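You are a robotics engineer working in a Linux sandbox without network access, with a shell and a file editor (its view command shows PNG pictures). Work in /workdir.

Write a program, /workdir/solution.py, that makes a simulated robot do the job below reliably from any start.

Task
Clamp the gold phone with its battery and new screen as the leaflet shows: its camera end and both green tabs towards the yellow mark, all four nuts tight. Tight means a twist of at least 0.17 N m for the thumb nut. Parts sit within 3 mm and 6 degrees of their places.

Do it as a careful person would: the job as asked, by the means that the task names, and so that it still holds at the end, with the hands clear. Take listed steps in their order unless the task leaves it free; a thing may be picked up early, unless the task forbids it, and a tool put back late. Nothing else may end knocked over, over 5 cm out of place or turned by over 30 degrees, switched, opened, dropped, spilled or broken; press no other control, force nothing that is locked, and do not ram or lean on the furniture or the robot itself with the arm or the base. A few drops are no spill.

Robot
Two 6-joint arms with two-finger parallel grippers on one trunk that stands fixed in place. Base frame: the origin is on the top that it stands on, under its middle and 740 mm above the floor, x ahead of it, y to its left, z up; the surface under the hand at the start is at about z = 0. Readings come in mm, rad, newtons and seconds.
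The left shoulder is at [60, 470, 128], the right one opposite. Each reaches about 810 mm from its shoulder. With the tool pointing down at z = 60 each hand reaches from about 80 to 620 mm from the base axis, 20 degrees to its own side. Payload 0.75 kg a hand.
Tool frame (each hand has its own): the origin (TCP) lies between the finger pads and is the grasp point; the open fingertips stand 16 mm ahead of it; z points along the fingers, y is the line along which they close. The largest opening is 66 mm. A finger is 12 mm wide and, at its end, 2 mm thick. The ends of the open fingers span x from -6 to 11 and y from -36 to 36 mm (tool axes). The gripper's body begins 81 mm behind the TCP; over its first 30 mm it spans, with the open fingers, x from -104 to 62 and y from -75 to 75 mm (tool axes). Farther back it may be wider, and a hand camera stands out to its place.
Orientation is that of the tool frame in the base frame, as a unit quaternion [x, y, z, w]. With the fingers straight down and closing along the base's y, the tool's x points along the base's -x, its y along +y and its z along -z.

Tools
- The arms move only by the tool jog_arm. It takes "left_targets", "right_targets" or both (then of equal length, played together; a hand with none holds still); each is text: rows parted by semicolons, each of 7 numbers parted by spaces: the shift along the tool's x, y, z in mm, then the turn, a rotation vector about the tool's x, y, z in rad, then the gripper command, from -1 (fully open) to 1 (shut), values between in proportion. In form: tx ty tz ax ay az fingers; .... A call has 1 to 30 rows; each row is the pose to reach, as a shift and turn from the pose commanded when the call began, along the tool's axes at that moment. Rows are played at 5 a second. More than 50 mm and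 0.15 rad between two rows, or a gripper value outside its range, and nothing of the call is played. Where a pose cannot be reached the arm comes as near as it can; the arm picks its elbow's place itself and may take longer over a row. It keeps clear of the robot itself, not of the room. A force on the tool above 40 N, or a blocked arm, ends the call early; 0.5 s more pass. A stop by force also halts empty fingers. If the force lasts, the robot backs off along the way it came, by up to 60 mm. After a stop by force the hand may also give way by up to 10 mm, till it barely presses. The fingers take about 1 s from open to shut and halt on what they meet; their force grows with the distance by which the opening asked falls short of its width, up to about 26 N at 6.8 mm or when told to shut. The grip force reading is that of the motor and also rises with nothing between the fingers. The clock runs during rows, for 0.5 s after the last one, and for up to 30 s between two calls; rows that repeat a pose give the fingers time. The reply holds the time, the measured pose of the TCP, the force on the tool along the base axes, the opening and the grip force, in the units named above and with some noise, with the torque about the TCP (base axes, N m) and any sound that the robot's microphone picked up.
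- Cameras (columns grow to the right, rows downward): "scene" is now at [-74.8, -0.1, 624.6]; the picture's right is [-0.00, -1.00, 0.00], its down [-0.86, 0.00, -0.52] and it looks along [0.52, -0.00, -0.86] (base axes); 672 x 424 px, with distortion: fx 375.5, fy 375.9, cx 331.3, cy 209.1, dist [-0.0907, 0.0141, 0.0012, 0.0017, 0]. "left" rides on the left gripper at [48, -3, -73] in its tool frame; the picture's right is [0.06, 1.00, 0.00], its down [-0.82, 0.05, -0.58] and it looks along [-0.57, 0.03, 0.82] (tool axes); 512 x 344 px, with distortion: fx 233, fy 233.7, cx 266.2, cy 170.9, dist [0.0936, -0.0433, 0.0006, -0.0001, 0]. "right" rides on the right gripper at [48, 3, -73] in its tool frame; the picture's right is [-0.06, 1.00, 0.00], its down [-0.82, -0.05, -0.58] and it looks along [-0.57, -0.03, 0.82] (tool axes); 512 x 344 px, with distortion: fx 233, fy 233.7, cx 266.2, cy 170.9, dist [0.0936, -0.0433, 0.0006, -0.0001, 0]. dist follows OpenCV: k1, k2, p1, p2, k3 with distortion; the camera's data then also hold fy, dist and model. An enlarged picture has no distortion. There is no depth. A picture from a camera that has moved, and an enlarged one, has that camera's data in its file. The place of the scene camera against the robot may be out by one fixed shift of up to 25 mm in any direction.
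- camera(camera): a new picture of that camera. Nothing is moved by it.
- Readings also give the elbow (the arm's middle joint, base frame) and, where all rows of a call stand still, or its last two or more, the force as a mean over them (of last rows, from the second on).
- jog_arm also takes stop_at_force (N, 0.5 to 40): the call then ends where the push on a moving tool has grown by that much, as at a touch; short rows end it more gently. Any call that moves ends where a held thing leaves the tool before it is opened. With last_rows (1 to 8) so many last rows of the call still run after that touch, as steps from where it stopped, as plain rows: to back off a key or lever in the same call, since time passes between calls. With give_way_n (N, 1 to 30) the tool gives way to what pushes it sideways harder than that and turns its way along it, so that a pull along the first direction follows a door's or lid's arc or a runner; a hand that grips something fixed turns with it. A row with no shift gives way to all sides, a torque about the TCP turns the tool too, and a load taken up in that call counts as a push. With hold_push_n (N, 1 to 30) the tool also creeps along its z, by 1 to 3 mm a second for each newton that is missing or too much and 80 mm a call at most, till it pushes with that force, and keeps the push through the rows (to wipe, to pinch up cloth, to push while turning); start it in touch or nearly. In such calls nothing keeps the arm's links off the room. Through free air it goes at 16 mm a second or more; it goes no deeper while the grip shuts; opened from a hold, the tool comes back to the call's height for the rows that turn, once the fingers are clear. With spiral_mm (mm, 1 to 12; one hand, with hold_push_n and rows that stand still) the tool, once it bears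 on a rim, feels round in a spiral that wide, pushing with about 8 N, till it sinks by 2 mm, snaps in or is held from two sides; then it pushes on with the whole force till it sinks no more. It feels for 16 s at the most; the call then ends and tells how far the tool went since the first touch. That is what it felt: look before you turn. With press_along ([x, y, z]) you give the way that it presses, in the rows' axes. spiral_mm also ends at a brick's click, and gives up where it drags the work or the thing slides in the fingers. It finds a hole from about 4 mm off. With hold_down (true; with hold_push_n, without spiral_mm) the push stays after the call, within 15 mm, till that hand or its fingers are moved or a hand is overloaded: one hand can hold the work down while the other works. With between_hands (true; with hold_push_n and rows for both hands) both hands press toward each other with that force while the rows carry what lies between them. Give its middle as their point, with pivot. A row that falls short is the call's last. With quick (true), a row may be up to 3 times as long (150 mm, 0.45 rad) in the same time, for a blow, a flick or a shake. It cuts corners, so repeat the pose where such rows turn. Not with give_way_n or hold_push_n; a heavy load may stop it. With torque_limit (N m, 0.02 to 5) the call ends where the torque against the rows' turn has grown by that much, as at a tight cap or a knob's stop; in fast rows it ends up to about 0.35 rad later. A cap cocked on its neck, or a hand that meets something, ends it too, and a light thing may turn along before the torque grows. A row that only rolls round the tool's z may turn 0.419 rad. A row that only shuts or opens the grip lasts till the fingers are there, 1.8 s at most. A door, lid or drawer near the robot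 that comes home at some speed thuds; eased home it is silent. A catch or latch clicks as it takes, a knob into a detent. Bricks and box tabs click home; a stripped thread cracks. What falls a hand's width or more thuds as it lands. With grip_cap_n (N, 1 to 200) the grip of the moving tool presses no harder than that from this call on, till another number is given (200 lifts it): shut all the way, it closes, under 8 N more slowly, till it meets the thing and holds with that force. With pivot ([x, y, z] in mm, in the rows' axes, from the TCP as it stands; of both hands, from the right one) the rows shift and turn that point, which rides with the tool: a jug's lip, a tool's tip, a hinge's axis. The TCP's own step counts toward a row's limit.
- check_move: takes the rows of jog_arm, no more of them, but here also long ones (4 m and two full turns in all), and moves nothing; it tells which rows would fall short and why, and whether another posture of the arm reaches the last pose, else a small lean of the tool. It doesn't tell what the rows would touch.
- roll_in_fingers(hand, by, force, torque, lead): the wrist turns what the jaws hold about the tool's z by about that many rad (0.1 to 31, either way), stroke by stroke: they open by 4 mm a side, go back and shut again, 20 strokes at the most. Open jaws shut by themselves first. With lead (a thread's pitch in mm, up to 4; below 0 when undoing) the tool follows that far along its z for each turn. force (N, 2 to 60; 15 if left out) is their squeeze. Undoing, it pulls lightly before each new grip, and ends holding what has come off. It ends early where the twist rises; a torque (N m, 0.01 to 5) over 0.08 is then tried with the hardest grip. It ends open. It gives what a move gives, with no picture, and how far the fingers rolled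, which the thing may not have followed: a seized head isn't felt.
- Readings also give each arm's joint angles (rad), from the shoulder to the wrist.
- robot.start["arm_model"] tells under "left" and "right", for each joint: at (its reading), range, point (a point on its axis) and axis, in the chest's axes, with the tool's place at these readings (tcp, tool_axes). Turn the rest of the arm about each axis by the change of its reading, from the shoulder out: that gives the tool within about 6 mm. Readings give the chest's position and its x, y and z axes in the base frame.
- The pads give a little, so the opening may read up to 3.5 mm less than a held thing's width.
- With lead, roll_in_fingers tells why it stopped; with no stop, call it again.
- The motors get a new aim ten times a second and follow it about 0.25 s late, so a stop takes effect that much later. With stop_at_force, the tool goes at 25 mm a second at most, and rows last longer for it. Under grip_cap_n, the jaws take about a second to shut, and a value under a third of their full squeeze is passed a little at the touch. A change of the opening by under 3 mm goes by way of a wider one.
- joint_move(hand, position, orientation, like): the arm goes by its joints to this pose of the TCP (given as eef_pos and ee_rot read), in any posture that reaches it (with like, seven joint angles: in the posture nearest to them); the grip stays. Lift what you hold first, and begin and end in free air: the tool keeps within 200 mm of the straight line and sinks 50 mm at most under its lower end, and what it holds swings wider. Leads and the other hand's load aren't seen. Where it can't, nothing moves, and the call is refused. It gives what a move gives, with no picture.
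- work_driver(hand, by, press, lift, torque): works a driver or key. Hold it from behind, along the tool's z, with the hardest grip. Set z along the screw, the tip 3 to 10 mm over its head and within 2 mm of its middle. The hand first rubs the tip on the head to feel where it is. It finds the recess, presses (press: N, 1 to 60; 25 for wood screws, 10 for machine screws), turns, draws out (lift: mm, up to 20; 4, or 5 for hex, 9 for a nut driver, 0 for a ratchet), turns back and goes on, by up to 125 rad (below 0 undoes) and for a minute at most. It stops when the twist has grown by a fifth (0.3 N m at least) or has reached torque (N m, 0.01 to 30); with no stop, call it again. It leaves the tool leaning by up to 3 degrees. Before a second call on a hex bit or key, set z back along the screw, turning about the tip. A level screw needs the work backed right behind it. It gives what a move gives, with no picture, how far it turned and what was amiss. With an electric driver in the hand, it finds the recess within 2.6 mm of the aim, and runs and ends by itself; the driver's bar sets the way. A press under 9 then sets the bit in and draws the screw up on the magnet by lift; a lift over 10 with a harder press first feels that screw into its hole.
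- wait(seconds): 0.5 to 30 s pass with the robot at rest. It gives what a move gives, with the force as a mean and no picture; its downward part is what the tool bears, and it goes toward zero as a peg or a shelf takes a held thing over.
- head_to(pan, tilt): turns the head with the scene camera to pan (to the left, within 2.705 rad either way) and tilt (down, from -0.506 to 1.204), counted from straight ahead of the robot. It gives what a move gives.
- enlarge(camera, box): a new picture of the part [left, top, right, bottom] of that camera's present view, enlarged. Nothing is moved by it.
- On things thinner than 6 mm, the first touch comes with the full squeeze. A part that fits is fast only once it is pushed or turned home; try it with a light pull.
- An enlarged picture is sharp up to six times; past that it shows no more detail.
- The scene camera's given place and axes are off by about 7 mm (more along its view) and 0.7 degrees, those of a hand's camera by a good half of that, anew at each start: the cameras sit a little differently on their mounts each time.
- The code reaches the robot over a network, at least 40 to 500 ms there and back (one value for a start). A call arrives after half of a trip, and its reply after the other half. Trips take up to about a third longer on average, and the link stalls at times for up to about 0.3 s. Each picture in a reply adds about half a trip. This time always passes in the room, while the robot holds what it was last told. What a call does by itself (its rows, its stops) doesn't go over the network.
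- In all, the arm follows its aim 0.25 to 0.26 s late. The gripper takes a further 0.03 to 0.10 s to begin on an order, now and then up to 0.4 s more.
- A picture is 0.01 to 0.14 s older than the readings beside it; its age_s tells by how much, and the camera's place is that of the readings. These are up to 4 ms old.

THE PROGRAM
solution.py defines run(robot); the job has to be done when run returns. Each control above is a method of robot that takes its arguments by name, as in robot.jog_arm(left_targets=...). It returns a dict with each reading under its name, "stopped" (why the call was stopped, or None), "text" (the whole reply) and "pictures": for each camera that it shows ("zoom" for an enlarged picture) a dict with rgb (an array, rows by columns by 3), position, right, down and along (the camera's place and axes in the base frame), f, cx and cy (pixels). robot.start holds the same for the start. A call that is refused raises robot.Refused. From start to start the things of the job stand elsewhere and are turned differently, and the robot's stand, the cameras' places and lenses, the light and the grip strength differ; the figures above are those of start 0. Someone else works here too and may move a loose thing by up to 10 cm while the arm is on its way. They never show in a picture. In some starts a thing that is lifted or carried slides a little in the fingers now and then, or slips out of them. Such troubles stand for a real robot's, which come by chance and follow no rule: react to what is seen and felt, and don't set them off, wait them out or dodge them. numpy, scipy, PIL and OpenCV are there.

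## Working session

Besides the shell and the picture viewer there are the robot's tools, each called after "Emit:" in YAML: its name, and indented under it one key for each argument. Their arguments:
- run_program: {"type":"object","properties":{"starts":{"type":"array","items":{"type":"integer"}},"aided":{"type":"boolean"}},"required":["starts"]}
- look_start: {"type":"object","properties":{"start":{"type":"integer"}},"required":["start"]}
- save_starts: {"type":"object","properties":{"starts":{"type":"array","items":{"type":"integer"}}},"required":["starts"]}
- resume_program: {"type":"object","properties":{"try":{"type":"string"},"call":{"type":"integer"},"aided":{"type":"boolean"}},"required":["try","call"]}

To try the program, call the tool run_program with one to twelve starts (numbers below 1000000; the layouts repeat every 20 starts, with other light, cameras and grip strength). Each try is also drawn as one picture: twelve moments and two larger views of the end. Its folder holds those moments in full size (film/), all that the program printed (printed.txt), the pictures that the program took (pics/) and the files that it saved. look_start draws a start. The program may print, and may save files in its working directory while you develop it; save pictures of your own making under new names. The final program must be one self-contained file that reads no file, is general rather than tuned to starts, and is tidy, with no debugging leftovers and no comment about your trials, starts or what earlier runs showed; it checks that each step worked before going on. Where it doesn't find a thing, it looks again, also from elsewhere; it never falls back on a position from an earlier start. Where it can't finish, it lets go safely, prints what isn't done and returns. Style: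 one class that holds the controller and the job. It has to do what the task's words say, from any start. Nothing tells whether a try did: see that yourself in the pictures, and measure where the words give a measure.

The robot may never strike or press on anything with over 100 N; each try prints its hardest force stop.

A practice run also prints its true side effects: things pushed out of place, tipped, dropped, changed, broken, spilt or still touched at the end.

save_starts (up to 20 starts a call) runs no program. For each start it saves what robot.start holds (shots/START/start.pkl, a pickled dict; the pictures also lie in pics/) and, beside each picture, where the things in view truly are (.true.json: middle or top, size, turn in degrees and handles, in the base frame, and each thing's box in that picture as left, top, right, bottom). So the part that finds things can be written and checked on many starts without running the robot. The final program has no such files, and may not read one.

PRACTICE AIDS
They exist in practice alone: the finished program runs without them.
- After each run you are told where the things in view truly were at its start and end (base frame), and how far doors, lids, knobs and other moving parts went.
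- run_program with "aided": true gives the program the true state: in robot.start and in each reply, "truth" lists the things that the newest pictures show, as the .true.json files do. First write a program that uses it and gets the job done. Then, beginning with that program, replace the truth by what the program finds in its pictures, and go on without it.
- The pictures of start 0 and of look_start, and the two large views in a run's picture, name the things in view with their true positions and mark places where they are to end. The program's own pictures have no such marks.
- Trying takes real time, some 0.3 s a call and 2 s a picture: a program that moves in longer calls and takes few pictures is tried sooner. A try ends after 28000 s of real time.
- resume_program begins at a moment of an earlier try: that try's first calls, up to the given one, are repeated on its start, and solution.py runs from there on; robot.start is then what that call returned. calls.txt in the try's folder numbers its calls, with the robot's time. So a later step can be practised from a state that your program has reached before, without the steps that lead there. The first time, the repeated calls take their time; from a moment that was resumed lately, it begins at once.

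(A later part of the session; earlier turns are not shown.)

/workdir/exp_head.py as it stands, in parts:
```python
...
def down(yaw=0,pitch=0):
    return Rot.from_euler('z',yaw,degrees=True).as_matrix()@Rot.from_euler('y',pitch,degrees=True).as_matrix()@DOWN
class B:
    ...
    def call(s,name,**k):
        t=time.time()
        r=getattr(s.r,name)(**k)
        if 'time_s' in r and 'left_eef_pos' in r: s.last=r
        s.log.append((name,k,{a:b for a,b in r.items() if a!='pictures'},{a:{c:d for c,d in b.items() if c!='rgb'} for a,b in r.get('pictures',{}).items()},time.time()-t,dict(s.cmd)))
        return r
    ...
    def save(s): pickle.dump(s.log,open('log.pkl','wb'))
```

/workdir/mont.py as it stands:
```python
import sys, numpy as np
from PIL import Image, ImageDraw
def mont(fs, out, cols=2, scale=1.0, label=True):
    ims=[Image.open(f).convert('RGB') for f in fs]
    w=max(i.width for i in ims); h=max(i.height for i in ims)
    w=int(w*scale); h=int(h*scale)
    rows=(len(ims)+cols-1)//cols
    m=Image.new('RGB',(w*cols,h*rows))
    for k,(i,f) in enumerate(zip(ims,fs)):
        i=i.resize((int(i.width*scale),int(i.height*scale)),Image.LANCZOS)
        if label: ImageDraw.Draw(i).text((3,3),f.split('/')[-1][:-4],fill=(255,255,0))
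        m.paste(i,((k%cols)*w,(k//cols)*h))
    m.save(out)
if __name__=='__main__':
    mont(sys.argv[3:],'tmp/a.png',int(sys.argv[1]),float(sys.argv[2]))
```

Emit:
run_program:
  starts: [5]

```text
start 5: the program ran to its end; ended at 93 s after 98 calls; force stops 0; side effects: none; picture: runs/005_start5/film.png
truly, at the start (base frame, mm): corner stop middle [181.0, 117.0, 14.0], turned 108.0 degrees; corner stop middle [187.0, 54.0, 14.0], turned 62.0 degrees; corner stop middle [112.0, -13.0, 14.0], turned 15.0 degrees; corner stop middle [274.0, -328.0, 22.0], turned -170.0 degrees; silicone mat middle [277.0, 411.0, 19.0], turned -90.0 degrees; blue battery middle [372.0, 256.0, 18.0], turned -90.0 degrees; gold phone body middle [277.0, 256.0, 20.0], turned -90.0 degrees; new screen middle [467.0, 256.0, 18.0], turned -90.0 degrees; foam pad middle [372.0, 411.0, 20.0], turned -90.0 degrees; pressure plate middle [493.0, 475.0, 26.0], turned 91.0 degrees; cross bar middle [434.0, -375.0, 10.0], turned -108.0 degrees; cross bar middle [467.0, -239.0, 13.0], turned 143.0 degrees; buffer ring middle [446.0, -163.0, 13.0], turned 174.0 degrees; buffer ring middle [258.0, 6.0, 13.0], turned 94.0 degrees; buffer ring middle [432.0, -93.0, 13.0], turned -106.0 degrees; buffer ring middle [193.0, -151.0, 5.0], turned -151.0 degrees
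truly, at the end (base frame, mm): corner stop middle [181.0, 117.0, 14.0], turned 108.0 degrees; corner stop middle [187.0, 54.0, 14.0], turned 62.0 degrees; corner stop middle [112.0, -13.0, 14.0], turned 15.0 degrees; corner stop middle [274.0, -328.0, 22.0], turned -170.0 degrees; silicone mat middle [277.0, 411.0, 19.0], turned -90.0 degrees; blue battery middle [372.0, 256.0, 18.0], turned -90.0 degrees; gold phone body middle [277.0, 256.0, 20.0], turned -90.0 degrees; new screen middle [467.0, 256.0, 18.0], turned -90.0 degrees; foam pad middle [372.0, 411.0, 20.0], turned -90.0 degrees; pressure plate middle [493.0, 475.0, 26.0], turned 91.0 degrees; cross bar middle [434.0, -375.0, 10.0], turned -108.0 degrees; cross bar middle [467.0, -239.0, 13.0], turned 143.0 degrees; buffer ring middle [446.0, -163.0, 13.0], turned 174.0 degrees; buffer ring middle [258.0, 6.0, 13.0], turned 94.0 degrees; buffer ring middle [432.0, -93.0, 13.0], turned -106.0 degrees; buffer ring middle [193.0, -151.0, 5.0], turned -151.0 degrees
 -122.1 ] [1.8, 1.2, -0.1]
1 [380.  -3. 120.] [  3.9 -34.9  -9.7] [  -1.12   -0.98 -122.1 ] [3.3, 3.8, 0.6]
1 [380.  -2. 120.] [  3.9 -35.9  -9.6] [  -1.12   -0.98 -122.1 ] [4.7, 5.2, 0.3]
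1 [380.  -1. 120.] [  3.9 -36.8  -9.6] [  -0.98   -0.98 -122.1 ] [3.2, 3.8, 0.5]
1 [380.   0. 120.] [  3.9 -37.8  -9.6] [  -0.98   -1.12 -122.1 ] [3.2, 4.9, 0.0]
2 [380.   0. 121.] [  3.6 -38.2 -10.5] [  -1.26   -1.12 -122.1 ] [-2.8, -2.8, -2.1]
2 [380.   0. 122.] [  3.2 -38.9 -11.3] [  -1.4    -1.26 -122.09] [-4.5, -6.1, -3.3]
2 [380.   0. 123.] [  3.4 -39.  -11.2] [  -1.4    -1.26 -122.09] [-3.9, -6.6, -2.4]
2 [380.   0. 124.] [  3.4 -38.8 -10.2] [  -1.26   -1.12 -122.1 ] [-4.7, -5.8, -2.5]
2 [380.   0. 125.] [  3.5 -38.8 -11. ] [  -1.26   -1.12 -122.1 ] [-3.4, -2.3, -2.1]
2 [380.   0. 126.] [  3.6 -38.5  -9.4] [  -1.26   -1.12 -122.1 ] [-4.9, -7.6, -2.8]
2 [380.   0. 127.] [  3.6 -38.6 -10.2] [  -1.26   -1.12 -122.1 ] [-5.3, -6.1, -2.2]
2 [380.   0. 128.] [  3.5 -38.7 -10.5] [  -1.26   -1.12 -122.1 ] [-4.2, -5.7, -2.7]
2 [380.   0. 127.] [  3.6 -38.6  -9.3] [  -1.26   -1.12 -122.1 ] [-1.4, -2.8, -0.6]
2 [380.   0. 126.] [  4.6 -37.5  -8.9] [  -0.84   -0.98 -122.1 ] [6.6, 7.6, 1.6]
2 [380.   0. 125.] [  4.6 -37.5  -7.9] [  -0.7    -0.98 -122.1 ] [4.3, 6.9, 1.5]
2 [380.   0. 124.] [  4.8 -37.3  -7.3] [  -0.56   -0.84 -122.1 ] [4.8, 6.8, 1.8]
2 [380.   0. 123.] [  4.8 -36.9  -6.8] [  -0.56   -0.84 -122.1 ] [3.9, 6.8, 1.2]
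2 [380.   0. 122.] [  4.8 -36.9  -5.9] [  -0.56   -0.84 -122.1 ] [3.6, 4.7, 1.9]
2 [380.   0. 121.] [  4.8 -36.8  -5.4] [  -0.56   -0.84 -122.1 ] [4.7, 6.9, 2.4]
2 [380.   0. 120.] [  5.  -36.7  -4.6] [  -0.42   -0.84 -122.1 ] [2.9, 5.7, 3.7]
2 [380.   0. 119.] [  5.2 -36.5  -4.3] [  -0.42   -0.84 -122.1 ] [3.2, 5.1, 2.0]
2 [380.   0. 118.] [  4.8 -37.2  -6.3] [  -0.56   -0.84 -122.1 ] [3.7, 5.7, 1.7]
2 [380.   0. 117.] [  5.1 -36.8  -5.6] [  -0.42   -0.84 -122.1 ] [4.1, 5.6, 2.3]
2 [380.   0. 116.] [  5.1 -36.7  -5.9] [  -0.56   -0.84 -122.1 ] [4.9, 5.7, 1.7]
2 [380.   0. 117.] [  5.  -36.8  -7. ] [  -0.56   -0.84 -122.1 ] [4.7, 5.2, 0.8]
2 [380.   0. 118.] [  5.  -36.9  -8.1] [  -0.56   -0.84 -122.1 ] [3.7, 4.6, 1.4]
2 [380.   0. 119.] [  4.7 -37.2  -9.1] [  -0.7    -0.98 -122.1 ] [3.8, 4.8, 0.8]
2 [380.   0. 120.] [  4.  -38.1  -9.8] [  -1.12   -0.98 -122.1 ] [0.1, -0.7, -1.2]
33.0 0.1
17.0 0.0
0.0 22.2
[('jog_arm', 2.9), ('jog_arm', 0.74), ('camera', 1.04), ('jog_arm', 1.25), ('camera', 1.35), ('jog_arm', 1.76), ('camera', 1.22), ('jog_arm', 1.36)]
```

```bash
cd /workdir; cat runs/005_start5/printed.txt | cut -c1-170; ls runs/005_start5/pics | grep png | tr '\n' ' '
```

```text
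time_s: 3.7
left_eef_pos: [305.3, 288.5, 343.5]
left_ee_rot: [0.0, 1.0, 0.006, -0.006]
left_wrist_force: [2.0, 0.2, 1.8]
left_torque: [0.0, 0.07, -0.01]
left_finger_gap: 65.9
left_gripper_force: 0.0
left_joint angles: [0.639, -0.098, 0.0, 1.29, -0.002, 1.967, 0.637]
left_elbow: [84.1, 452.0, 432.0]
right_eef_pos: [381.5, -36.7, 195.5]
right_ee_rot: [-0.003, 1.0, -0.01, -0.003]
right_wrist_force: [-3.1, -4.4, -0.7]
right_torque: [-0.01, 0.03, 0.07]
right_finger_gap: 65.9
right_gripper_force: 0.1
right_joint angles: [0.935, 0.885, 0.0, 0.262, -0.009, 2.014, 0.925]
right_elbow: [220.1, -253.0, 271.8]
right hand out of reach, approached as far as the arm can: row 15 (row 15: the arm is stretched; short by 6.0 mm and 0.0 rad)
right joints allow a turn about the tool's z of: [2.094, -3.84]
chest position: [-0.1, -0.0, 128.0]
chest axes: [[1.0, 0.0, 0.0], [0.0, 1.0, 0.0], [0.0, 0.0, 1.0]]
head pan, tilt: [0.014, 1.115] dict_keys([])
[380, 0, 200] 0 [  2.2 -35.8  -3.7] [-0.92  0.    0.34] [-2.6, -3.3, -0.3] [0.935, 0.89, 0.0, 0.25, -0.009, 2.016, 0.925] 4.6 None
[380, 0, 120] 0 [  2.4 -36.1 -15.8] [-1.95  0.92  0.23] [7.7, 12.0, 0.6] [0.934, 0.749, 0.0, 0.834, -0.007, 1.595, 0.929] 6.3 None
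[380, 0, 120] 45 [  3.3 -37.3 -14.7] [-1.88  0.34 -0.44] [3.9, 5.5, -0.6] [0.934, 0.74, 0.0, 0.846, -0.014, 1.587, 0.157] 8.6 None
[380, 0, 120] 90 [  2.4 -38.4 -14.2] [-2.11  0.49 -0.65] [0.7, 1.4, -1.4] [0.934, 0.738, 0.0, 0.848, -0.016, 1.592, -0.627] 10.8 None
[380, 0, 120] -45 [  2.5 -37.  -13.5] [-1.68  0.45  0.59] [4.5, 6.2, 0.8] [0.935, 0.737, 0.0, 0.848, -0.01, 1.587, 1.71] 15.2 None
[380, 0, 120] -90 [  2.6 -37.2 -13.2] [-1.7   0.41  0.65] [4.1, 5.8, -0.5] [0.935, 0.737, 0.0, 0.848, -0.012, 1.587, 2.494] 17.4 None
[380, 0, 120] 179 [  2.7 -37.2 -13.8] [-1.31  1.21 59.56] [3.2, 4.4, -0.3] [0.935, 0.735, 0.0, 0.85, -0.014, 1.583, 3.053] 19.7 None
[380, 0, 120] 90 [  2.4 -37.4 -13.3] [ -0.11   2.51 148.55] [1.5, 2.0, -1.8] [0.935, 0.735, 0.0, 0.85, -0.014, 1.585, 3.053] 20.9 None
[380, 0, 120] 0 [  1.3 -37.1 -13. ] [  -1.81   -1.39 -121.42] [-0.5, 0.2, -1.1] [0.935, 0.735, 0.0, 0.85, -0.009, 1.588, 3.053] 22.2 None
0 [381.   0. 120.] [  0.4 -37.1 -12.8] [  -1.67   -1.39 -121.42] [-0.3, 1.3, -1.8]
0 [382.   0. 120.] [ -0.7 -37.8 -14.3] [  -1.67   -1.39 -121.42] [7.7, 10.9, 1.2]
0 [383.   0. 120.] [ -1.6 -38.  -14.7] [  -1.67   -1.39 -121.42] [8.7, 11.1, 0.7]
0 [384.   0. 120.] [ -3.2 -39.3 -14.2] [  -1.53   -1.25 -121.42] [7.3, 9.9, 0.9]
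0 [385.   0. 120.] [ -4.5 -39.6 -14.6] [  -1.53   -1.25 -121.42] [7.0, 11.0, 1.6]
0 [386.   0. 120.] [ -6.4 -41.3 -14.6] [  -1.53   -1.25 -121.42] [8.2, 11.2, 0.4]
0 [387.   0. 120.] [ -7.9 -42.1 -14.6] [  -1.53   -1.25 -121.42] [7.1, 10.7, 1.6]
0 [388.   0. 120.] [ -9.2 -42.7 -14.4] [  -1.53   -1.25 -121.42] [7.5, 11.3, 0.7]
0 [387.   0. 120.] [ -8.1 -42.8 -14.2] [  -1.39   -1.25 -121.58] [6.8, 9.2, 0.6]
0 [386.   0. 120.] [ -7.7 -43.4 -14. ] [  -1.67   -1.39 -121.58] [-0.3, 1.1, -1.2]
0 [385.   0. 120.] [ -6.7 -43.5 -12.4] [  -1.67   -1.39 -121.58] [-4.0, -3.9, -2.9]
0 [384.   0. 120.] [ -4.5 -42.3  -9.3] [  -1.25   -1.11 -121.58] [-5.0, -6.7, -2.7]
0 [383.   0. 120.] [ -3.2 -41.7  -7.8] [  -1.11   -0.97 -121.58] [-5.7, -6.4, -2.4]
0 [382.   0. 120.] [ -1.5 -41.1  -5.2] [  -0.7    -0.97 -121.59] [-6.9, -8.8, -2.6]
0 [381.   0. 120.] [  0.4 -39.9  -5.2] [  -0.56   -0.97 -121.59] [-8.5, -9.6, -1.9]
0 [380.   0. 120.] [  2.1 -39.2  -5.2] [  -0.56   -0.97 -121.59] [-6.4, -10.3, -2.8]
0 [379.   0. 120.] [  3.3 -38.9  -5.1] [  -0.56   -0.97 -121.59] [-6.0, -9.2, -2.6]
0 [378.   0. 120.] [  5.2 -37.4  -4.7] [  -0.7    -0.97 -121.59] [-7.2, -10.4, -3.0]
0 [377.   0. 120.] [  6.8 -36.8  -4.3] [  -0.7    -0.97 -121.59] [-7.5, -10.2, -2.4]
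0 [376.   0. 120.] [  8.2 -36.1  -4.8] [  -0.56   -0.97 -121.59] [-7.3, -10.4, -2.4]
0 [377.   0. 120.] [  7.3 -36.   -4.7] [  -0.56   -0.84 -121.69] [-6.1, -7.9, -1.7]
0 [378.   0. 120.] [  6.6 -35.8  -4.7] [  -0.56   -0.84 -121.69] [1.3, 2.6, 0.8]
0 [379.   0. 120.] [  5.2 -36.2  -7. ] [  -0.7    -0.98 -121.69] [4.6, 6.8, 1.9]
0 [380.   0. 120.] [  4.1 -36.5  -8.8] [  -0.84   -0.98 -121.69] [6.2, 7.4, 1.5]
1 [380.   1. 120.] [  4.1 -37.6  -9.1] [  -0.98   -1.12 -121.68] [6.1, 6.8, 2.3]
1 [380.   2. 120.] [  4.1 -38.6  -9.1] [  -0.98   -1.12 -121.68] [3.1, 4.5, 0.5]
1 [380.   3. 120.] [  4.4 -40.3  -9.4] [  -0.98   -1.12 -121.84] [3.0, 5.3, 1.1]
1 [380.   4. 120.] [  4.4 -41.4  -9.4] [  -0.98   -1.12 -121.84] [2.9, 4.8, 1.1]
1 [380.   5. 120.] [  4.9 -42.8  -9.4] [  -0.98   -1.12 -121.84] [4.2, 5.7, 1.2]
1 [380.   6. 120.] [  6.1 -44.4  -9.4] [  -0.98   -1.12 -122.  ] [2.1, 4.3, 0.6]
1 [380.   7. 120.] [  7.  -46.9  -9.1] [  -1.12   -0.98 -122.  ] [-1.0, -0.6, -2.0]
1 [380.   8. 120.] [  7.4 -48.5  -9.1] [  -1.25   -1.12 -121.84] [-2.5, -2.6, -2.2]
1 [380.   7. 120.] [  7.5 -47.5  -9. ] [  -1.25   -1.12 -121.84] [-1.7, -1.1, -1.0]
1 [380.   6. 120.] [  7.8 -46.4  -8.9] [  -1.12   -0.98 -121.84] [2.4, 3.9, 0.6]
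1 [380.   5. 120.] [  7.9 -45.2  -8.9] [  -0.98   -0.98 -121.84] [4.2, 5.9, 1.5]
1 [380.   4. 120.] [  8.2 -44.1  -8.9] [  -0.98   -0.98 -121.84] [1.5, 2.2, 0.7]
1 [380.   3. 120.] [  8.2 -43.1  -8.9] [  -0.98   -0.98 -121.84] [5.1, 6.7, 1.6]
1 [380.   2. 120.] [  8.1 -42.1  -8.9] [  -0.98   -0.98 -121.84] [0.1, 0.4, -0.2]
1 [380.   1. 120.] [  8.1 -41.1  -8.9] [  -0.98   -0.98 -121.84] [3.1, 3.7, 0.3]
1 [380.   0. 120.] [  7.2 -39.8  -9.1] [  -0.98   -0.98 -122.  ] [2.8, 3.6, 0.7]
1 [380.  -1. 120.] [  6.7 -38.4  -8.6] [  -0.98   -0.98 -122.  ] [3.3, 3.5, 0.4]
1 [380.  -2. 120.] [  6.1 -37.   -8.8] [  -0.98   -0.98 -122.  ] [3.9, 4.2, 1.4]
1 [380.  -3. 120.] [  4.6 -34.9  -9.5] [  -0.84   -0.98 -122.  ] [6.0, 6.5, 1.6]
1 [380.  -4. 120.] [  4.3 -34.   -9.5] [  -0.98   -1.12 -122.1 ] [1.8, 1.2, -0.1]
1 [380.  -3. 120.] [  3.9 -34.9  -9.7] [  -1.12   -0.98 -122.1 ] [3.3, 3.8, 0.6]
1 [380.  -2. 120.] [  3.9 -35.9  -9.6] [  -1.12   -0.98 -122.1 ] [4.7, 5.2, 0.3]
1 [380.  -1. 120.] [  3.9 -36.8  -9.6] [  -0.98   -0.98 -122.1 ] [3.2, 3.8, 0.5]
1 [380.   0. 120.] [  3.9 -37.8  -9.6] [  -0.98   -1.12 -122.1 ] [3.2, 4.9, 0.0]
2 [380.   0. 121.] [  3.6 -38.2 -10.5] [  -1.26   -1.12 -122.1 ] [-2.8, -2.8, -2.1]
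2 [380.   0. 122.] [  3.2 -38.9 -11.3] [  -1.4    -1.26 -122.09] [-4.5, -6.1, -3.3]
2 [380.   0. 123.] [  3.4 -39.  -11.2] [  -1.4    -1.26 -122.09] [-3.9, -6.6, -2.4]
2 [380.   0. 124.] [  3.4 -38.8 -10.2] [  -1.26   -1.12 -122.1 ] [-4.7, -5.8, -2.5]
2 [380.   0. 125.] [  3.5 -38.8 -11. ] [  -1.26   -1.12 -122.1 ] [-3.4, -2.3, -2.1]
2 [380.   0. 126.] [  3.6 -38.5  -9.4] [  -1.26   -1.12 -122.1 ] [-4.9, -7.6, -2.8]
2 [380.   0. 127.] [  3.6 -38.6 -10.2] [  -1.26   -1.12 -122.1 ] [-5.3, -6.1, -2.2]
2 [380.   0. 128.] [  3.5 -38.7 -10.5] [  -1.26   -1.12 -122.1 ] [-4.2, -5.7, -2.7]
2 [380.   0. 127.] [  3.6 -38.6  -9.3] [  -1.26   -1.12 -122.1 ] [-1.4, -2.8, -0.6]
2 [380.   0. 126.] [  4.6 -37.5  -8.9] [  -0.84   -0.98 -122.1 ] [6.6, 7.6, 1.6]
2 [380.   0. 125.] [  4.6 -37.5  -7.9] [  -0.7    -0.98 -122.1 ] [4.3, 6.9, 1.5]
2 [380.   0. 124.] [  4.8 -37.3  -7.3] [  -0.56   -0.84 -122.1 ] [4.8, 6.8, 1.8]
2 [380.   0. 123.] [  4.8 -36.9  -6.8] [  -0.56   -0.84 -122.1 ] [3.9, 6.8, 1.2]
2 [380.   0. 122.] [  4.8 -36.9  -5.9] [  -0.56   -0.84 -122.1 ] [3.6, 4.7, 1.9]
2 [380.   0. 121.] [  4.8 -36.8  -5.4] [  -0.56   -0.84 -122.1 ] [4.7, 6.9, 2.4]
2 [380.   0. 120.] [  5.  -36.7  -4.6] [  -0.42   -0.84 -122.1 ] [2.9, 5.7, 3.7]
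2 [380.   0. 119.] [  5.2 -36.5  -4.3] [  -0.42   -0.84 -122.1 ] [3.2, 5.1, 2.0]
2 [380.   0. 118.] [  4.8 -37.2  -6.3] [  -0.56   -0.84 -122.1 ] [3.7, 5.7, 1.7]
2 [380.   0. 117.] [  5.1 -36.8  -5.6] [  -0.42   -0.84 -122.1 ] [4.1, 5.6, 2.3]
2 [380.   0. 116.] [  5.1 -36.7  -5.9] [  -0.56   -0.84 -122.1 ] [4.9, 5.7, 1.7]
2 [380.   0. 117.] [  5.  -36.8  -7. ] [  -0.56   -0.84 -122.1 ] [4.7, 5.2, 0.8]
2 [380.   0. 118.] [  5.  -36.9  -8.1] [  -0.56   -0.84 -122.1 ] [3.7, 4.6, 1.4]
2 [380.   0. 119.] [  4.7 -37.2  -9.1] [  -0.7    -0.98 -122.1 ] [3.8, 4.8, 0.8]
2 [380.   0. 120.] [  4.  -38.1  -9.8] [  -1.12   -0.98 -122.1 ] [0.1, -0.7, -1.2]
33.0 0.1
17.0 0.0
0.0 22.2
[('jog_arm', 2.9), ('jog_arm', 0.74), ('camera', 1.04), ('jog_arm', 1.25), ('camera', 1.35), ('jog_arm', 1.76), ('camera', 1.22), ('jog_arm', 1.36)]
000_left.png 000_right.png 000_scene.png 003_right.png 006_right.png 008_right.png 010_right.png 013_right.png 015_right.png 017_right.png 020_right.png 022_right.png 108_right.png 110_right.png 113_right.png 114_zoom.png 
```

```bash
cd /workdir && P=runs/005_start5/pics; python3 mont.py 3 0.9 $P/006_right.png $P/008_right.png $P/010_right.png $P/108_right.png $P/113_right.png $P/114_zoom.png; cat runs/005_start5/calls.txt | sed -n '1,8p;106,114p'
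```

```text
1 3.7 s jog_arm
2 4.6 s jog_arm
3 4.8 s camera
4 6.3 s jog_arm
5 6.5 s camera
6 8.6 s jog_arm
7 8.8 s camera
8 10.8 s jog_arm
```

View /workdir/tmp/a.png

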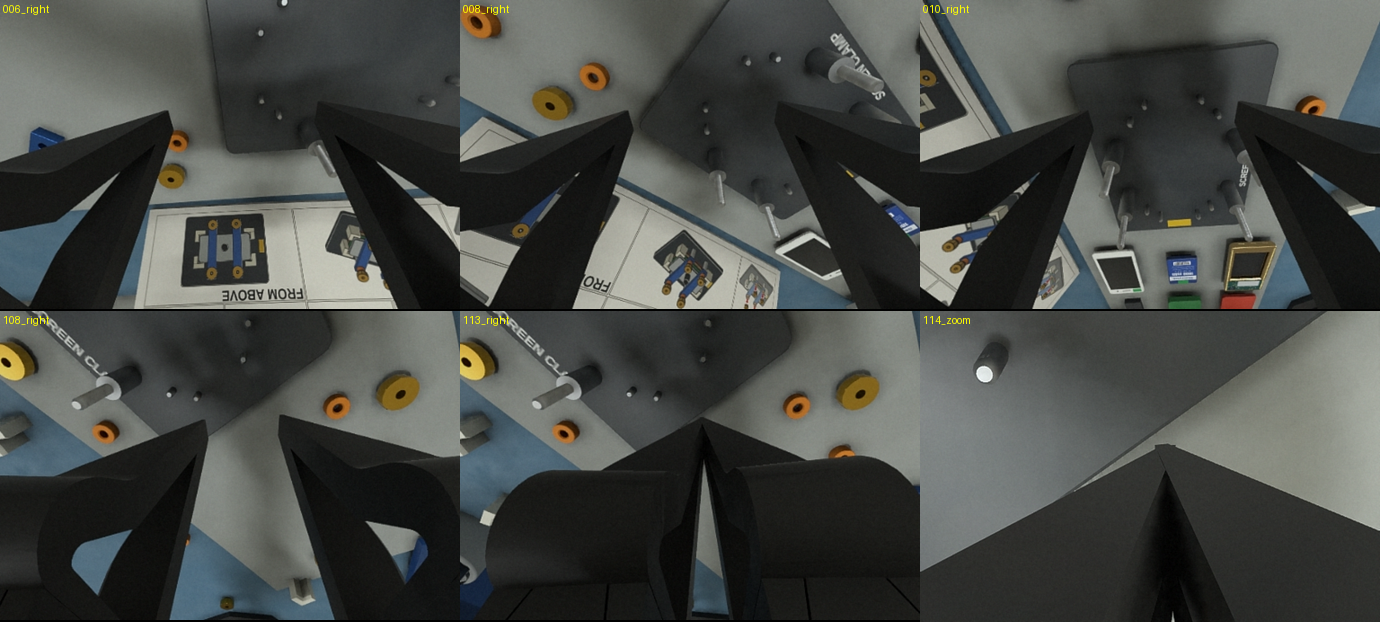

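```bash
cd /workdir && cat > tmp/g.py <<'E'
import json,numpy as np
np.set_printoptions(precision=1,suppress=True)
def ray(j,u,v):
    c=json.load(open(j)); d=np.array(c['right'])*(u-c['cx'])/c['f']+np.array(c['down'])*(v-c['cy'])/c['f']+np.array(c['along'])
    return np.array(c['position']),d
def atz(j,u,v,z):
    o,d=ray(j,u,v); return o+d*(z-o[2])/d[2]
def aty(j,u,v,y):
    o,d=ray(j,u,v); return o+d*(y-o[1])/d[1]
j='runs/003_start5/pics/008_zoom.json'
br=atz(j,556,63,2); print('leaf br',br)
print('leaf tr',aty('runs/003_start5/pics/003_zoom.json',515,82,br[1]))
print('leaf bl',atz('runs/004_start5/pics/004_zoom.json',757-672,323,2))
print('ring',atz(j,1147-672,1015-844,18),atz(j,1265-672,996-844,18),'nut',atz(j,1168-672,960-844,22))
for z in (18,20):
  print('z',z)
  for n,u,v in(('c',724,995),('c',1072,994),('c',1081,1224),('c',688,1224),('y',718,1078),('y',741,1078),('y',712,1122),('y',735,1122),('pin',796,1046),('pin',769,1066),('pin',759,1132),('pin',782,1154),('pin',991,1046),('pin',1016,1066),('pin',1017,1132),('pin',991,1154),('stud',842,1022),('stud',946,1022),('stud',825,1183),('stud',941,1183)):
    print(n,atz(j,u-672,v-844,z)[:2],end='; ')
  print()
E
python3 tmp/g.py
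```

```text
leaf br [ 543.  -149.5    2. ]
leaf tr [ 677.5 -149.5  276.2]
leaf bl [552.7 280.1   2. ]
ring [442.3 -88.5  18. ] [ 456.6 -159.1   18. ] nut [ 481.  -103.8   22. ]
z 18
c [457.1 159.7]; c [458.  -45.5]; c [306.1 -44.2]; c [305.9 157.3]; y [397.3 154.8]; y [397.4 142. ]; y [368.1 154. ]; y [368.1 141.5]; pin [419.7 113.5]; pin [405.6 127.3]; pin [361.7 127.6]; pin [347.8 113.7]; pin [419.7   2.2]; pin [405.7 -11.9]; pin [361.8 -12. ]; pin [347.9   2. ]; stud [437.   88.6]; stud [437.   28.3]; stud [330.1  89.2]; stud [330.1  28.3]; 
z 20
c [455.5 159.2]; c [456.4 -45.3]; c [304.9 -44.1]; c [304.8 156.8]; y [395.9 154.3]; y [395.9 141.5]; y [366.8 153.5]; y [366.8 141. ]; pin [418.2 113.1]; pin [404.2 126.8]; pin [360.4 127.2]; pin [346.5 113.3]; pin [418.2   2.2]; pin [404.2 -11.9]; pin [360.5 -12. ]; pin [346.6   2. ]; stud [435.4  88.3]; stud [435.5  28.2]; stud [328.9  88.9]; stud [328.9  28.2]; 
```

```bash
cd /workdir && cat >> exp_head.py <<'E'
def ry(a): c,s=np.cos(a),np.sin(a); return np.array([[c,0,s],[0,1,0],[-s,0,c]])
def rz(a): c,s=np.cos(a),np.sin(a); return np.array([[c,-s,0],[s,c,0],[0,0,1]])
SG={'left':-1,'right':1}
SH={'left':np.array([60,470,128.]),'right':np.array([60,-470,128.])}
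UP=np.array([59.55,0,300.]); FORE=300.; HAND=199.8
def fk(h,q):
    s=SG[h]; R=rz(s*q[0])@ry(q[1]); p=SH[h]+R@UP; R=R@ry(q[2]); p=p+R[:,2]*FORE
    R=R@rz(s*q[3])@ry(q[4])@rz(s*q[5]); return p+R[:,2]*HAND,R
def ik(h,p,R):
    s=SG[h]; w=np.array(p,float)-R[:,2]*HAND-SH[h]; a=np.arctan2(w[1],w[0]); r=np.hypot(w[0],w[1]); d=np.hypot(r,w[2])
    L=np.linalg.norm(UP); b=np.arctan2(UP[0],UP[2])
    c=(d*d-L*L-FORE**2)/(2*L*FORE)
    if c>1: return None
    e=np.arccos(c); q1=np.arctan2(r,w[2])-np.arctan2(FORE*np.sin(e),L+FORE*np.cos(e))-b; q2=e+b
    M=(rz(a)@ry(q1+q2)).T@R
    return np.array([s*a,q1,q2,s*np.arctan2(M[1,2],M[0,2]),np.arccos(M[2,2]),s*np.arctan2(M[2,1],-M[2,0])])
def jq(r,h): return np.array(r[h+'_joint angles'])[[0,1,3,4,5,6]]
def rows_q(b,h,qs,g=None,**k):
    p0,R0=b.cmd[h]; rows=[]
    if g is not None: b.g[h]=g
    for q in qs:
        p,R=fk(h,q); rows.append(np.r_[R0.T@(p-p0),Rot.from_matrix(R0.T@R).as_rotvec(),b.g[h]])
    b.cmd[h]=(p,R)
    return b.call('jog_arm',**{h+'_targets':';'.join(' '.join('%.5f'%v for v in r) for r in rows)},**k)
def jmove(b,h,p,R):
    b.cmd[h]=(np.array(p,float),R); q=ik(h,p,R)
    return b.call('joint_move',hand=h,position=[float(v) for v in p],orientation=[float(v) for v in Rot.from_matrix(R).as_quat()],like=[float(v) for v in np.insert(q,2,0)])
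def box_at(p, P, w=112):
    d=np.array(P,float)-p['position']; H,W=p['rgb'].shape[:2]
    u=p['cx']+p['f']*(d@p['right'])/(d@p['along']); v=p['cy']+p['f']*(d@p['down'])/(d@p['along'])
    h=w*H/W; u=np.clip(u,w/2+1,W-w/2-1); v=np.clip(v,h/2+1,H-h/2-1)
    return [int(u-w/2),int(v-h/2),int(u+w/2),int(v+h/2)]
E
cat exp_head.py > solution.py; cat >> solution.py <<'E'
def run(robot):
    b=B(robot)
    b.call('head_to',pan=0.0,tilt=0.95)
    p=b.call('camera',camera='scene')['pictures']['scene']
    for P,w in (([372,53,20],150),([372,53,20],112),([330,330,20],180),([450,-170,10],150),([170,50,10],150)):
        b.call('enlarge',camera='scene',box=box_at(p,P,w))
    rng=np.random.default_rng(1)
    for h in ('left','right'):
        n=0
        jmove(b,h,[300,-SG[h]*250,200],down(0))
        while n<22:
            yaw=rng.uniform(-170,170); R=down(yaw)
            ax=rng.normal(size=3); ax[2]=0
            R=Rot.from_rotvec(ax*0.2).as_matrix()@R
            if R[2,2]>-0.85: continue
            z=rng.uniform(105,190)
            d=R@np.array([-0.3,0,0.95]); c=np.array([372,53,18])+np.r_[rng.uniform(-25,25,2),0]
            pc=c-d*(z+73-18)/-d[2]; pp=pc-R@np.array([48,0,-73])
            q=ik(h,pp,R)
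            if q is None or q[2]<0.45 or abs(q[5])>2.9 or q[4]>2.1 or pp[0]>440 or pp[2]<100: continue
            q0=ik(h,*b.cmd[h]); m=int(np.ceil(max(np.abs(q-q0).max()/0.11,2)))
            if m>28: continue
            r=rows_q(b,h,[q0+(q-q0)*i/m for i in list(range(1,m+1))+[m]])
            if r['stopped']: print(r['stopped'])
            b.call('camera',camera=h); n+=1
        jmove(b,h,[330,-SG[h]*30+60,130],down(0))
        q0=ik(h,*b.cmd[h])
        if h=='left':
          for j,st in enumerate((0.003,0.004,0.004,0.008,0.008,0.008)):
            for k in (1,2,3,4,5,4,3,2,1,0,-1,-2,-3,-4,-5,-3,-1,0):
                q=q0.copy(); q[j]+=k*st; rows_q(b,h,[q])
          for rep in range(4):
            sg=rng.choice([-1,1],6)
            rows_q(b,h,[q0+sg*0.04]*2); rows_q(b,h,[q0]*2); b.call('wait',seconds=3)
            rows_q(b,h,[q0+np.array([.012,.015,.015,.03,.03,.03])*(1-i/14)*(-1)**i for i in range(15)])
        jmove(b,h,[300,-SG[h]*400,250],down(0))
    b.save()
E
```

```text
(no output)
```

Emit:
run_program:
  starts: [5]

```text
start 5: the program ran to its end; ended at 325 s after 225 calls; force stops 0; side effects: none; picture: runs/006_start5/film.png
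truly, at the start (base frame, mm): corner stop middle [181.0, 117.0, 14.0], turned 108.0 degrees; corner stop middle [187.0, 54.0, 14.0], turned 62.0 degrees; corner stop middle [112.0, -13.0, 14.0], turned 15.0 degrees; corner stop middle [274.0, -328.0, 22.0], turned -170.0 degrees; silicone mat middle [277.0, 411.0, 19.0], turned -90.0 degrees; blue battery middle [372.0, 256.0, 18.0], turned -90.0 degrees; gold phone body middle [277.0, 256.0, 20.0], turned -90.0 degrees; new screen middle [467.0, 256.0, 18.0], turned -90.0 degrees; foam pad middle [372.0, 411.0, 20.0], turned -90.0 degrees; pressure plate middle [493.0, 475.0, 26.0], turned 91.0 degrees; cross bar middle [434.0, -375.0, 10.0], turned -108.0 degrees; cross bar middle [467.0, -239.0, 13.0], turned 143.0 degrees; buffer ring middle [446.0, -163.0, 13.0], turned 174.0 degrees; buffer ring middle [258.0, 6.0, 13.0], turned 94.0 degrees; buffer ring middle [432.0, -93.0, 13.0], turned -106.0 degrees; buffer ring middle [193.0, -151.0, 5.0], turned -151.0 degrees
truly, at the end (base frame, mm): corner stop middle [181.0, 117.0, 14.0], turned 108.0 degrees; corner stop middle [187.0, 54.0, 14.0], turned 62.0 degrees; corner stop middle [112.0, -13.0, 14.0], turned 15.0 degrees; corner stop middle [274.0, -328.0, 22.0], turned -170.0 degrees; silicone mat middle [277.0, 411.0, 19.0], turned -90.0 degrees; blue battery middle [372.0, 256.0, 18.0], turned -90.0 degrees; gold phone body middle [277.0, 256.0, 20.0], turned -90.0 degrees; new screen middle [467.0, 256.0, 18.0], turned -90.0 degrees; foam pad middle [372.0, 411.0, 20.0], turned -90.0 degrees; pressure plate middle [493.0, 475.0, 26.0], turned 91.0 degrees; cross bar middle [434.0, -375.0, 10.0], turned -108.0 degrees; cross bar middle [467.0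, -239.0, 13.0], turned 143.0 degrees; buffer ring middle [446.0, -163.0, 13.0], turned 174.0 degrees; buffer ring middle [258.0, 6.0, 13.0], turned 94.0 degrees; buffer ring middle [432.0, -93.0, 13.0], turned -106.0 degrees; buffer ring middle [193.0, -151.0, 5.0], turned -151.0 degrees
```

```bash
cd /workdir; cat > tmp/h.py <<'E'
exec(open('exp_head.py').read())
L=pickle.load(open('runs/006_start5/log.pkl','rb'))
np.set_printoptions(precision=0)
import cv2
J=[]
for i,l in enumerate(L):
    if l[0] in('jog_arm','wait','joint_move'):
        h='right' if 'right_targets' in l[1] or l[1].get('hand')=='right' else 'left'
        qc=ik(h,*l[5][h]); 
        cam=None
        qm=ik(h,np.array(l[2][h+'_eef_pos']),Rot.from_quat(l[2][h+'_ee_rot']).as_matrix())
        J.append((i,l[0],h,qc,qm,jq(l[2],h),l[2][h+'_wrist_force'],[k for k in l[2] if 'reach' in k]))
for k,j in enumerate(J[:12]): print(j[0],j[1][:5],j[2],(j[4]-j[3])*1000,(j[5]-j[4])*1000,j[7])
a=[k for k,j in enumerate(J) if j[1]=='joint_move'][1]
for jj in range(6):
    S=J[a+1+18*jj:a+19+18*jj]; q0=J[a][3]
    print(jj,'cmd',np.array([s[3][jj]-q0[jj] for s in S])*1000); print('  got',np.array([s[4][jj]-q0[jj] for s in S])*1000)
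for j in J[a+109:a+126]: print(j[0],j[1][:5],(j[4]-J[a][3])*1000,j[6])
E
python3 tmp/h.py
```

```text
7 joint left [-6.  7. -0. -0.  2. -6.] [ 2.  0.  0. -2.  1.  1.] []
8 jog_a left [-5.  4. 25. -0. -5. -8.] [-1. -0. -1.  0.  1. -1.] []
10 jog_a left [ 7. 36. -1. -4.  3.  4.] [ 0.  2. -2. -0.  2. -1.] []
12 jog_a left [-7. 10. -3.  3.  8.  7.] [ 1.  1. -0. -1.  1. -0.] []
14 jog_a left [-4. 31.  1.  2.  3.  9.] [-0.  1. -0. -2. -1.  1.] []
16 jog_a left [ 6. 26.  5. -4. -5. -0.] [ 0. -0.  0.  0.  1. -1.] []
18 jog_a left [-5.  9. 16.  0.  2. -1.] [-2. -1.  3.  1. -3. -2.] []
20 jog_a left [ 7. 29.  8. -0. -6. 10.] [-0.  1. -1.  1.  1. -1.] []
22 jog_a left [-8.  8. 20.  5. -4.  4.] [ 1.  1.  2. -2. -0. -0.] []
24 jog_a left [ 7. 34.  3.  1.  2. -2.] [-0.  2. -0.  1.  1. -1.] []
26 jog_a left [-5.  8. 23.  3. -4. -6.] [ 1.  0.  2.  0. -2. -0.] []
28 jog_a left [-5. 31.  1.  6.  1.  1.] [-0.  1. -1. -1.  0.  2.] []
0 cmd [  3.   6.   9.  12.  15.  12.   9.   6.   3.   0.  -3.  -6.  -9. -12. -15.  -9.  -3.   0.]
  got [ 5.  6.  6.  7.  9.  9. 10. 10.  9.  6.  4.  1. -2. -5. -8. -8. -8. -6.]
1 cmd [  4.   8.  12.  16.  20.  16.  12.   8.   4.   0.  -4.  -8. -12. -16. -20. -12.  -4.   0.]
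  got [26. 25. 27. 26. 29. 29. 30. 29. 30. 29. 28. 25. 22. 16. 12. 10. 11. 10.]
2 cmd [  4.   8.  12.  16.  20.  16.  12.   8.   4.   0.  -4.  -8. -12. -16. -20. -12.  -4.   0.]
  got [ 7.  9. 17. 16. 22. 23. 23. 22. 21. 17.  6.  6.  4. -4. -3. -4. -1.  9.]
3 cmd [  8.  16.  24.  32.  40.  32.  24.  16.   8.  -0.  -8. -16. -24. -32. -40. -24.  -8.  -0.]
  got [  5.  12.  21.  30.  37.  37.  28.  20.  17.   1.  -1. -13. -13. -27. -30. -25.  -6.  -2.]
4 cmd [  8.  16.  24.  32.  40.  32.  24.  16.   8.   0.  -8. -16. -24. -32. -40. -24.  -8.   0.]
  got [  6.  13.  21.  29.  35.  29.  28.  18.   9.   2.  -4. -13. -21. -31. -41. -31.  -9.  -4.]
5 cmd [  8.  16.  24.  32.  40.  32.  24.  16.   8.  -0.  -8. -16. -24. -32. -40. -24.  -8.  -0.]
  got [  5.  12.  14.  28.  31.  33.  33.  28.  15.   9.   4.  -8. -14. -24. -24. -25. -12.  -5.]
161 jog_a [ 43.  45.  39.  38. -32. -29.] [0.2, 0.1, 1.5]
162 jog_a [ 3. 29. 19.  2.  0. -5.] [0.7, -0.4, -2.7]
163 wait [ 3. 26. 20.  1. -2. -5.] [0.5, -0.8, -2.4]
164 jog_a [ 2. 24. 12.  1.  2.  4.] [-0.1, 0.4, -2.5]
165 jog_a [ 38.  44.  50.  43. -45.  34.] [0.4, -0.7, 2.0]
166 jog_a [-0. 36. 13.  4.  0.  1.] [-1.1, 0.3, -3.6]
167 wait [ 0. 34. 12.  2.  0.  4.] [0.3, -1.3, -2.0]
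168 jog_a [-0. 22. 11.  5.  2.  1.] [-1.2, 2.4, -1.3]
169 jog_a [-37.  51.  37.  37.  36. -30.] [-0.1, -0.2, 1.5]
170 jog_a [-4. 32. 17.  5. -1. -5.] [0.4, 1.8, -3.2]
171 wait [-4. 31. 14.  5.  0. -3.] [0.1, 0.4, -3.0]
172 jog_a [ 1. 24. 13.  0. -2.  1.] [2.3, -2.5, -0.7]
173 jog_a [ 39. -15. -12. -36. -40.  36.] [-0.1, 0.8, -2.8]
174 jog_a [ 5.  5.  9. -2. -1.  7.] [-1.8, 1.6, 0.8]
175 wait [ 5.  7.  8. -2.  1.  7.] [-0.7, 1.7, 1.1]
176 jog_a [ 3. 12. 12. -2. -4.  4.] [-0.3, -1.1, 1.0]
177 joint [-664. -736.  509.    0.  241. -664.] [3.1, -2.3, 3.1]
```

```bash
cd /workdir && python3 - <<'E'
import pickle,numpy as np
L=pickle.load(open('runs/006_start5/log.pkl','rb'))
A=[];t0=0
for l in L:
    t=l[2].get('time_s')
    if t is not None: A.append((t-t0,l[4])); t0=t
A=np.array(A); print('move: real = a*sim+b',np.polyfit(A[:,0],A[:,1],1), A.sum(0))
print('pic',np.mean([l[4] for l in L if l[0]=='camera']),np.mean([l[4] for l in L if l[0]=='enlarge']), sum(l[4] for l in L))
E
P=runs/006_start5/pics; python3 mont.py 3 0.9 $P/004_zoom.png $(ls $P/*_left.png | sed -n '2,4p') $(ls $P/*_right.png | sed -n '2,3p')
```

```text
move: real = a*sim+b [0.80773891 0.26910803] [324.5        309.20518208]
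pic 1.3973908477359347 1.4451086521148682 379.3133134841919
```

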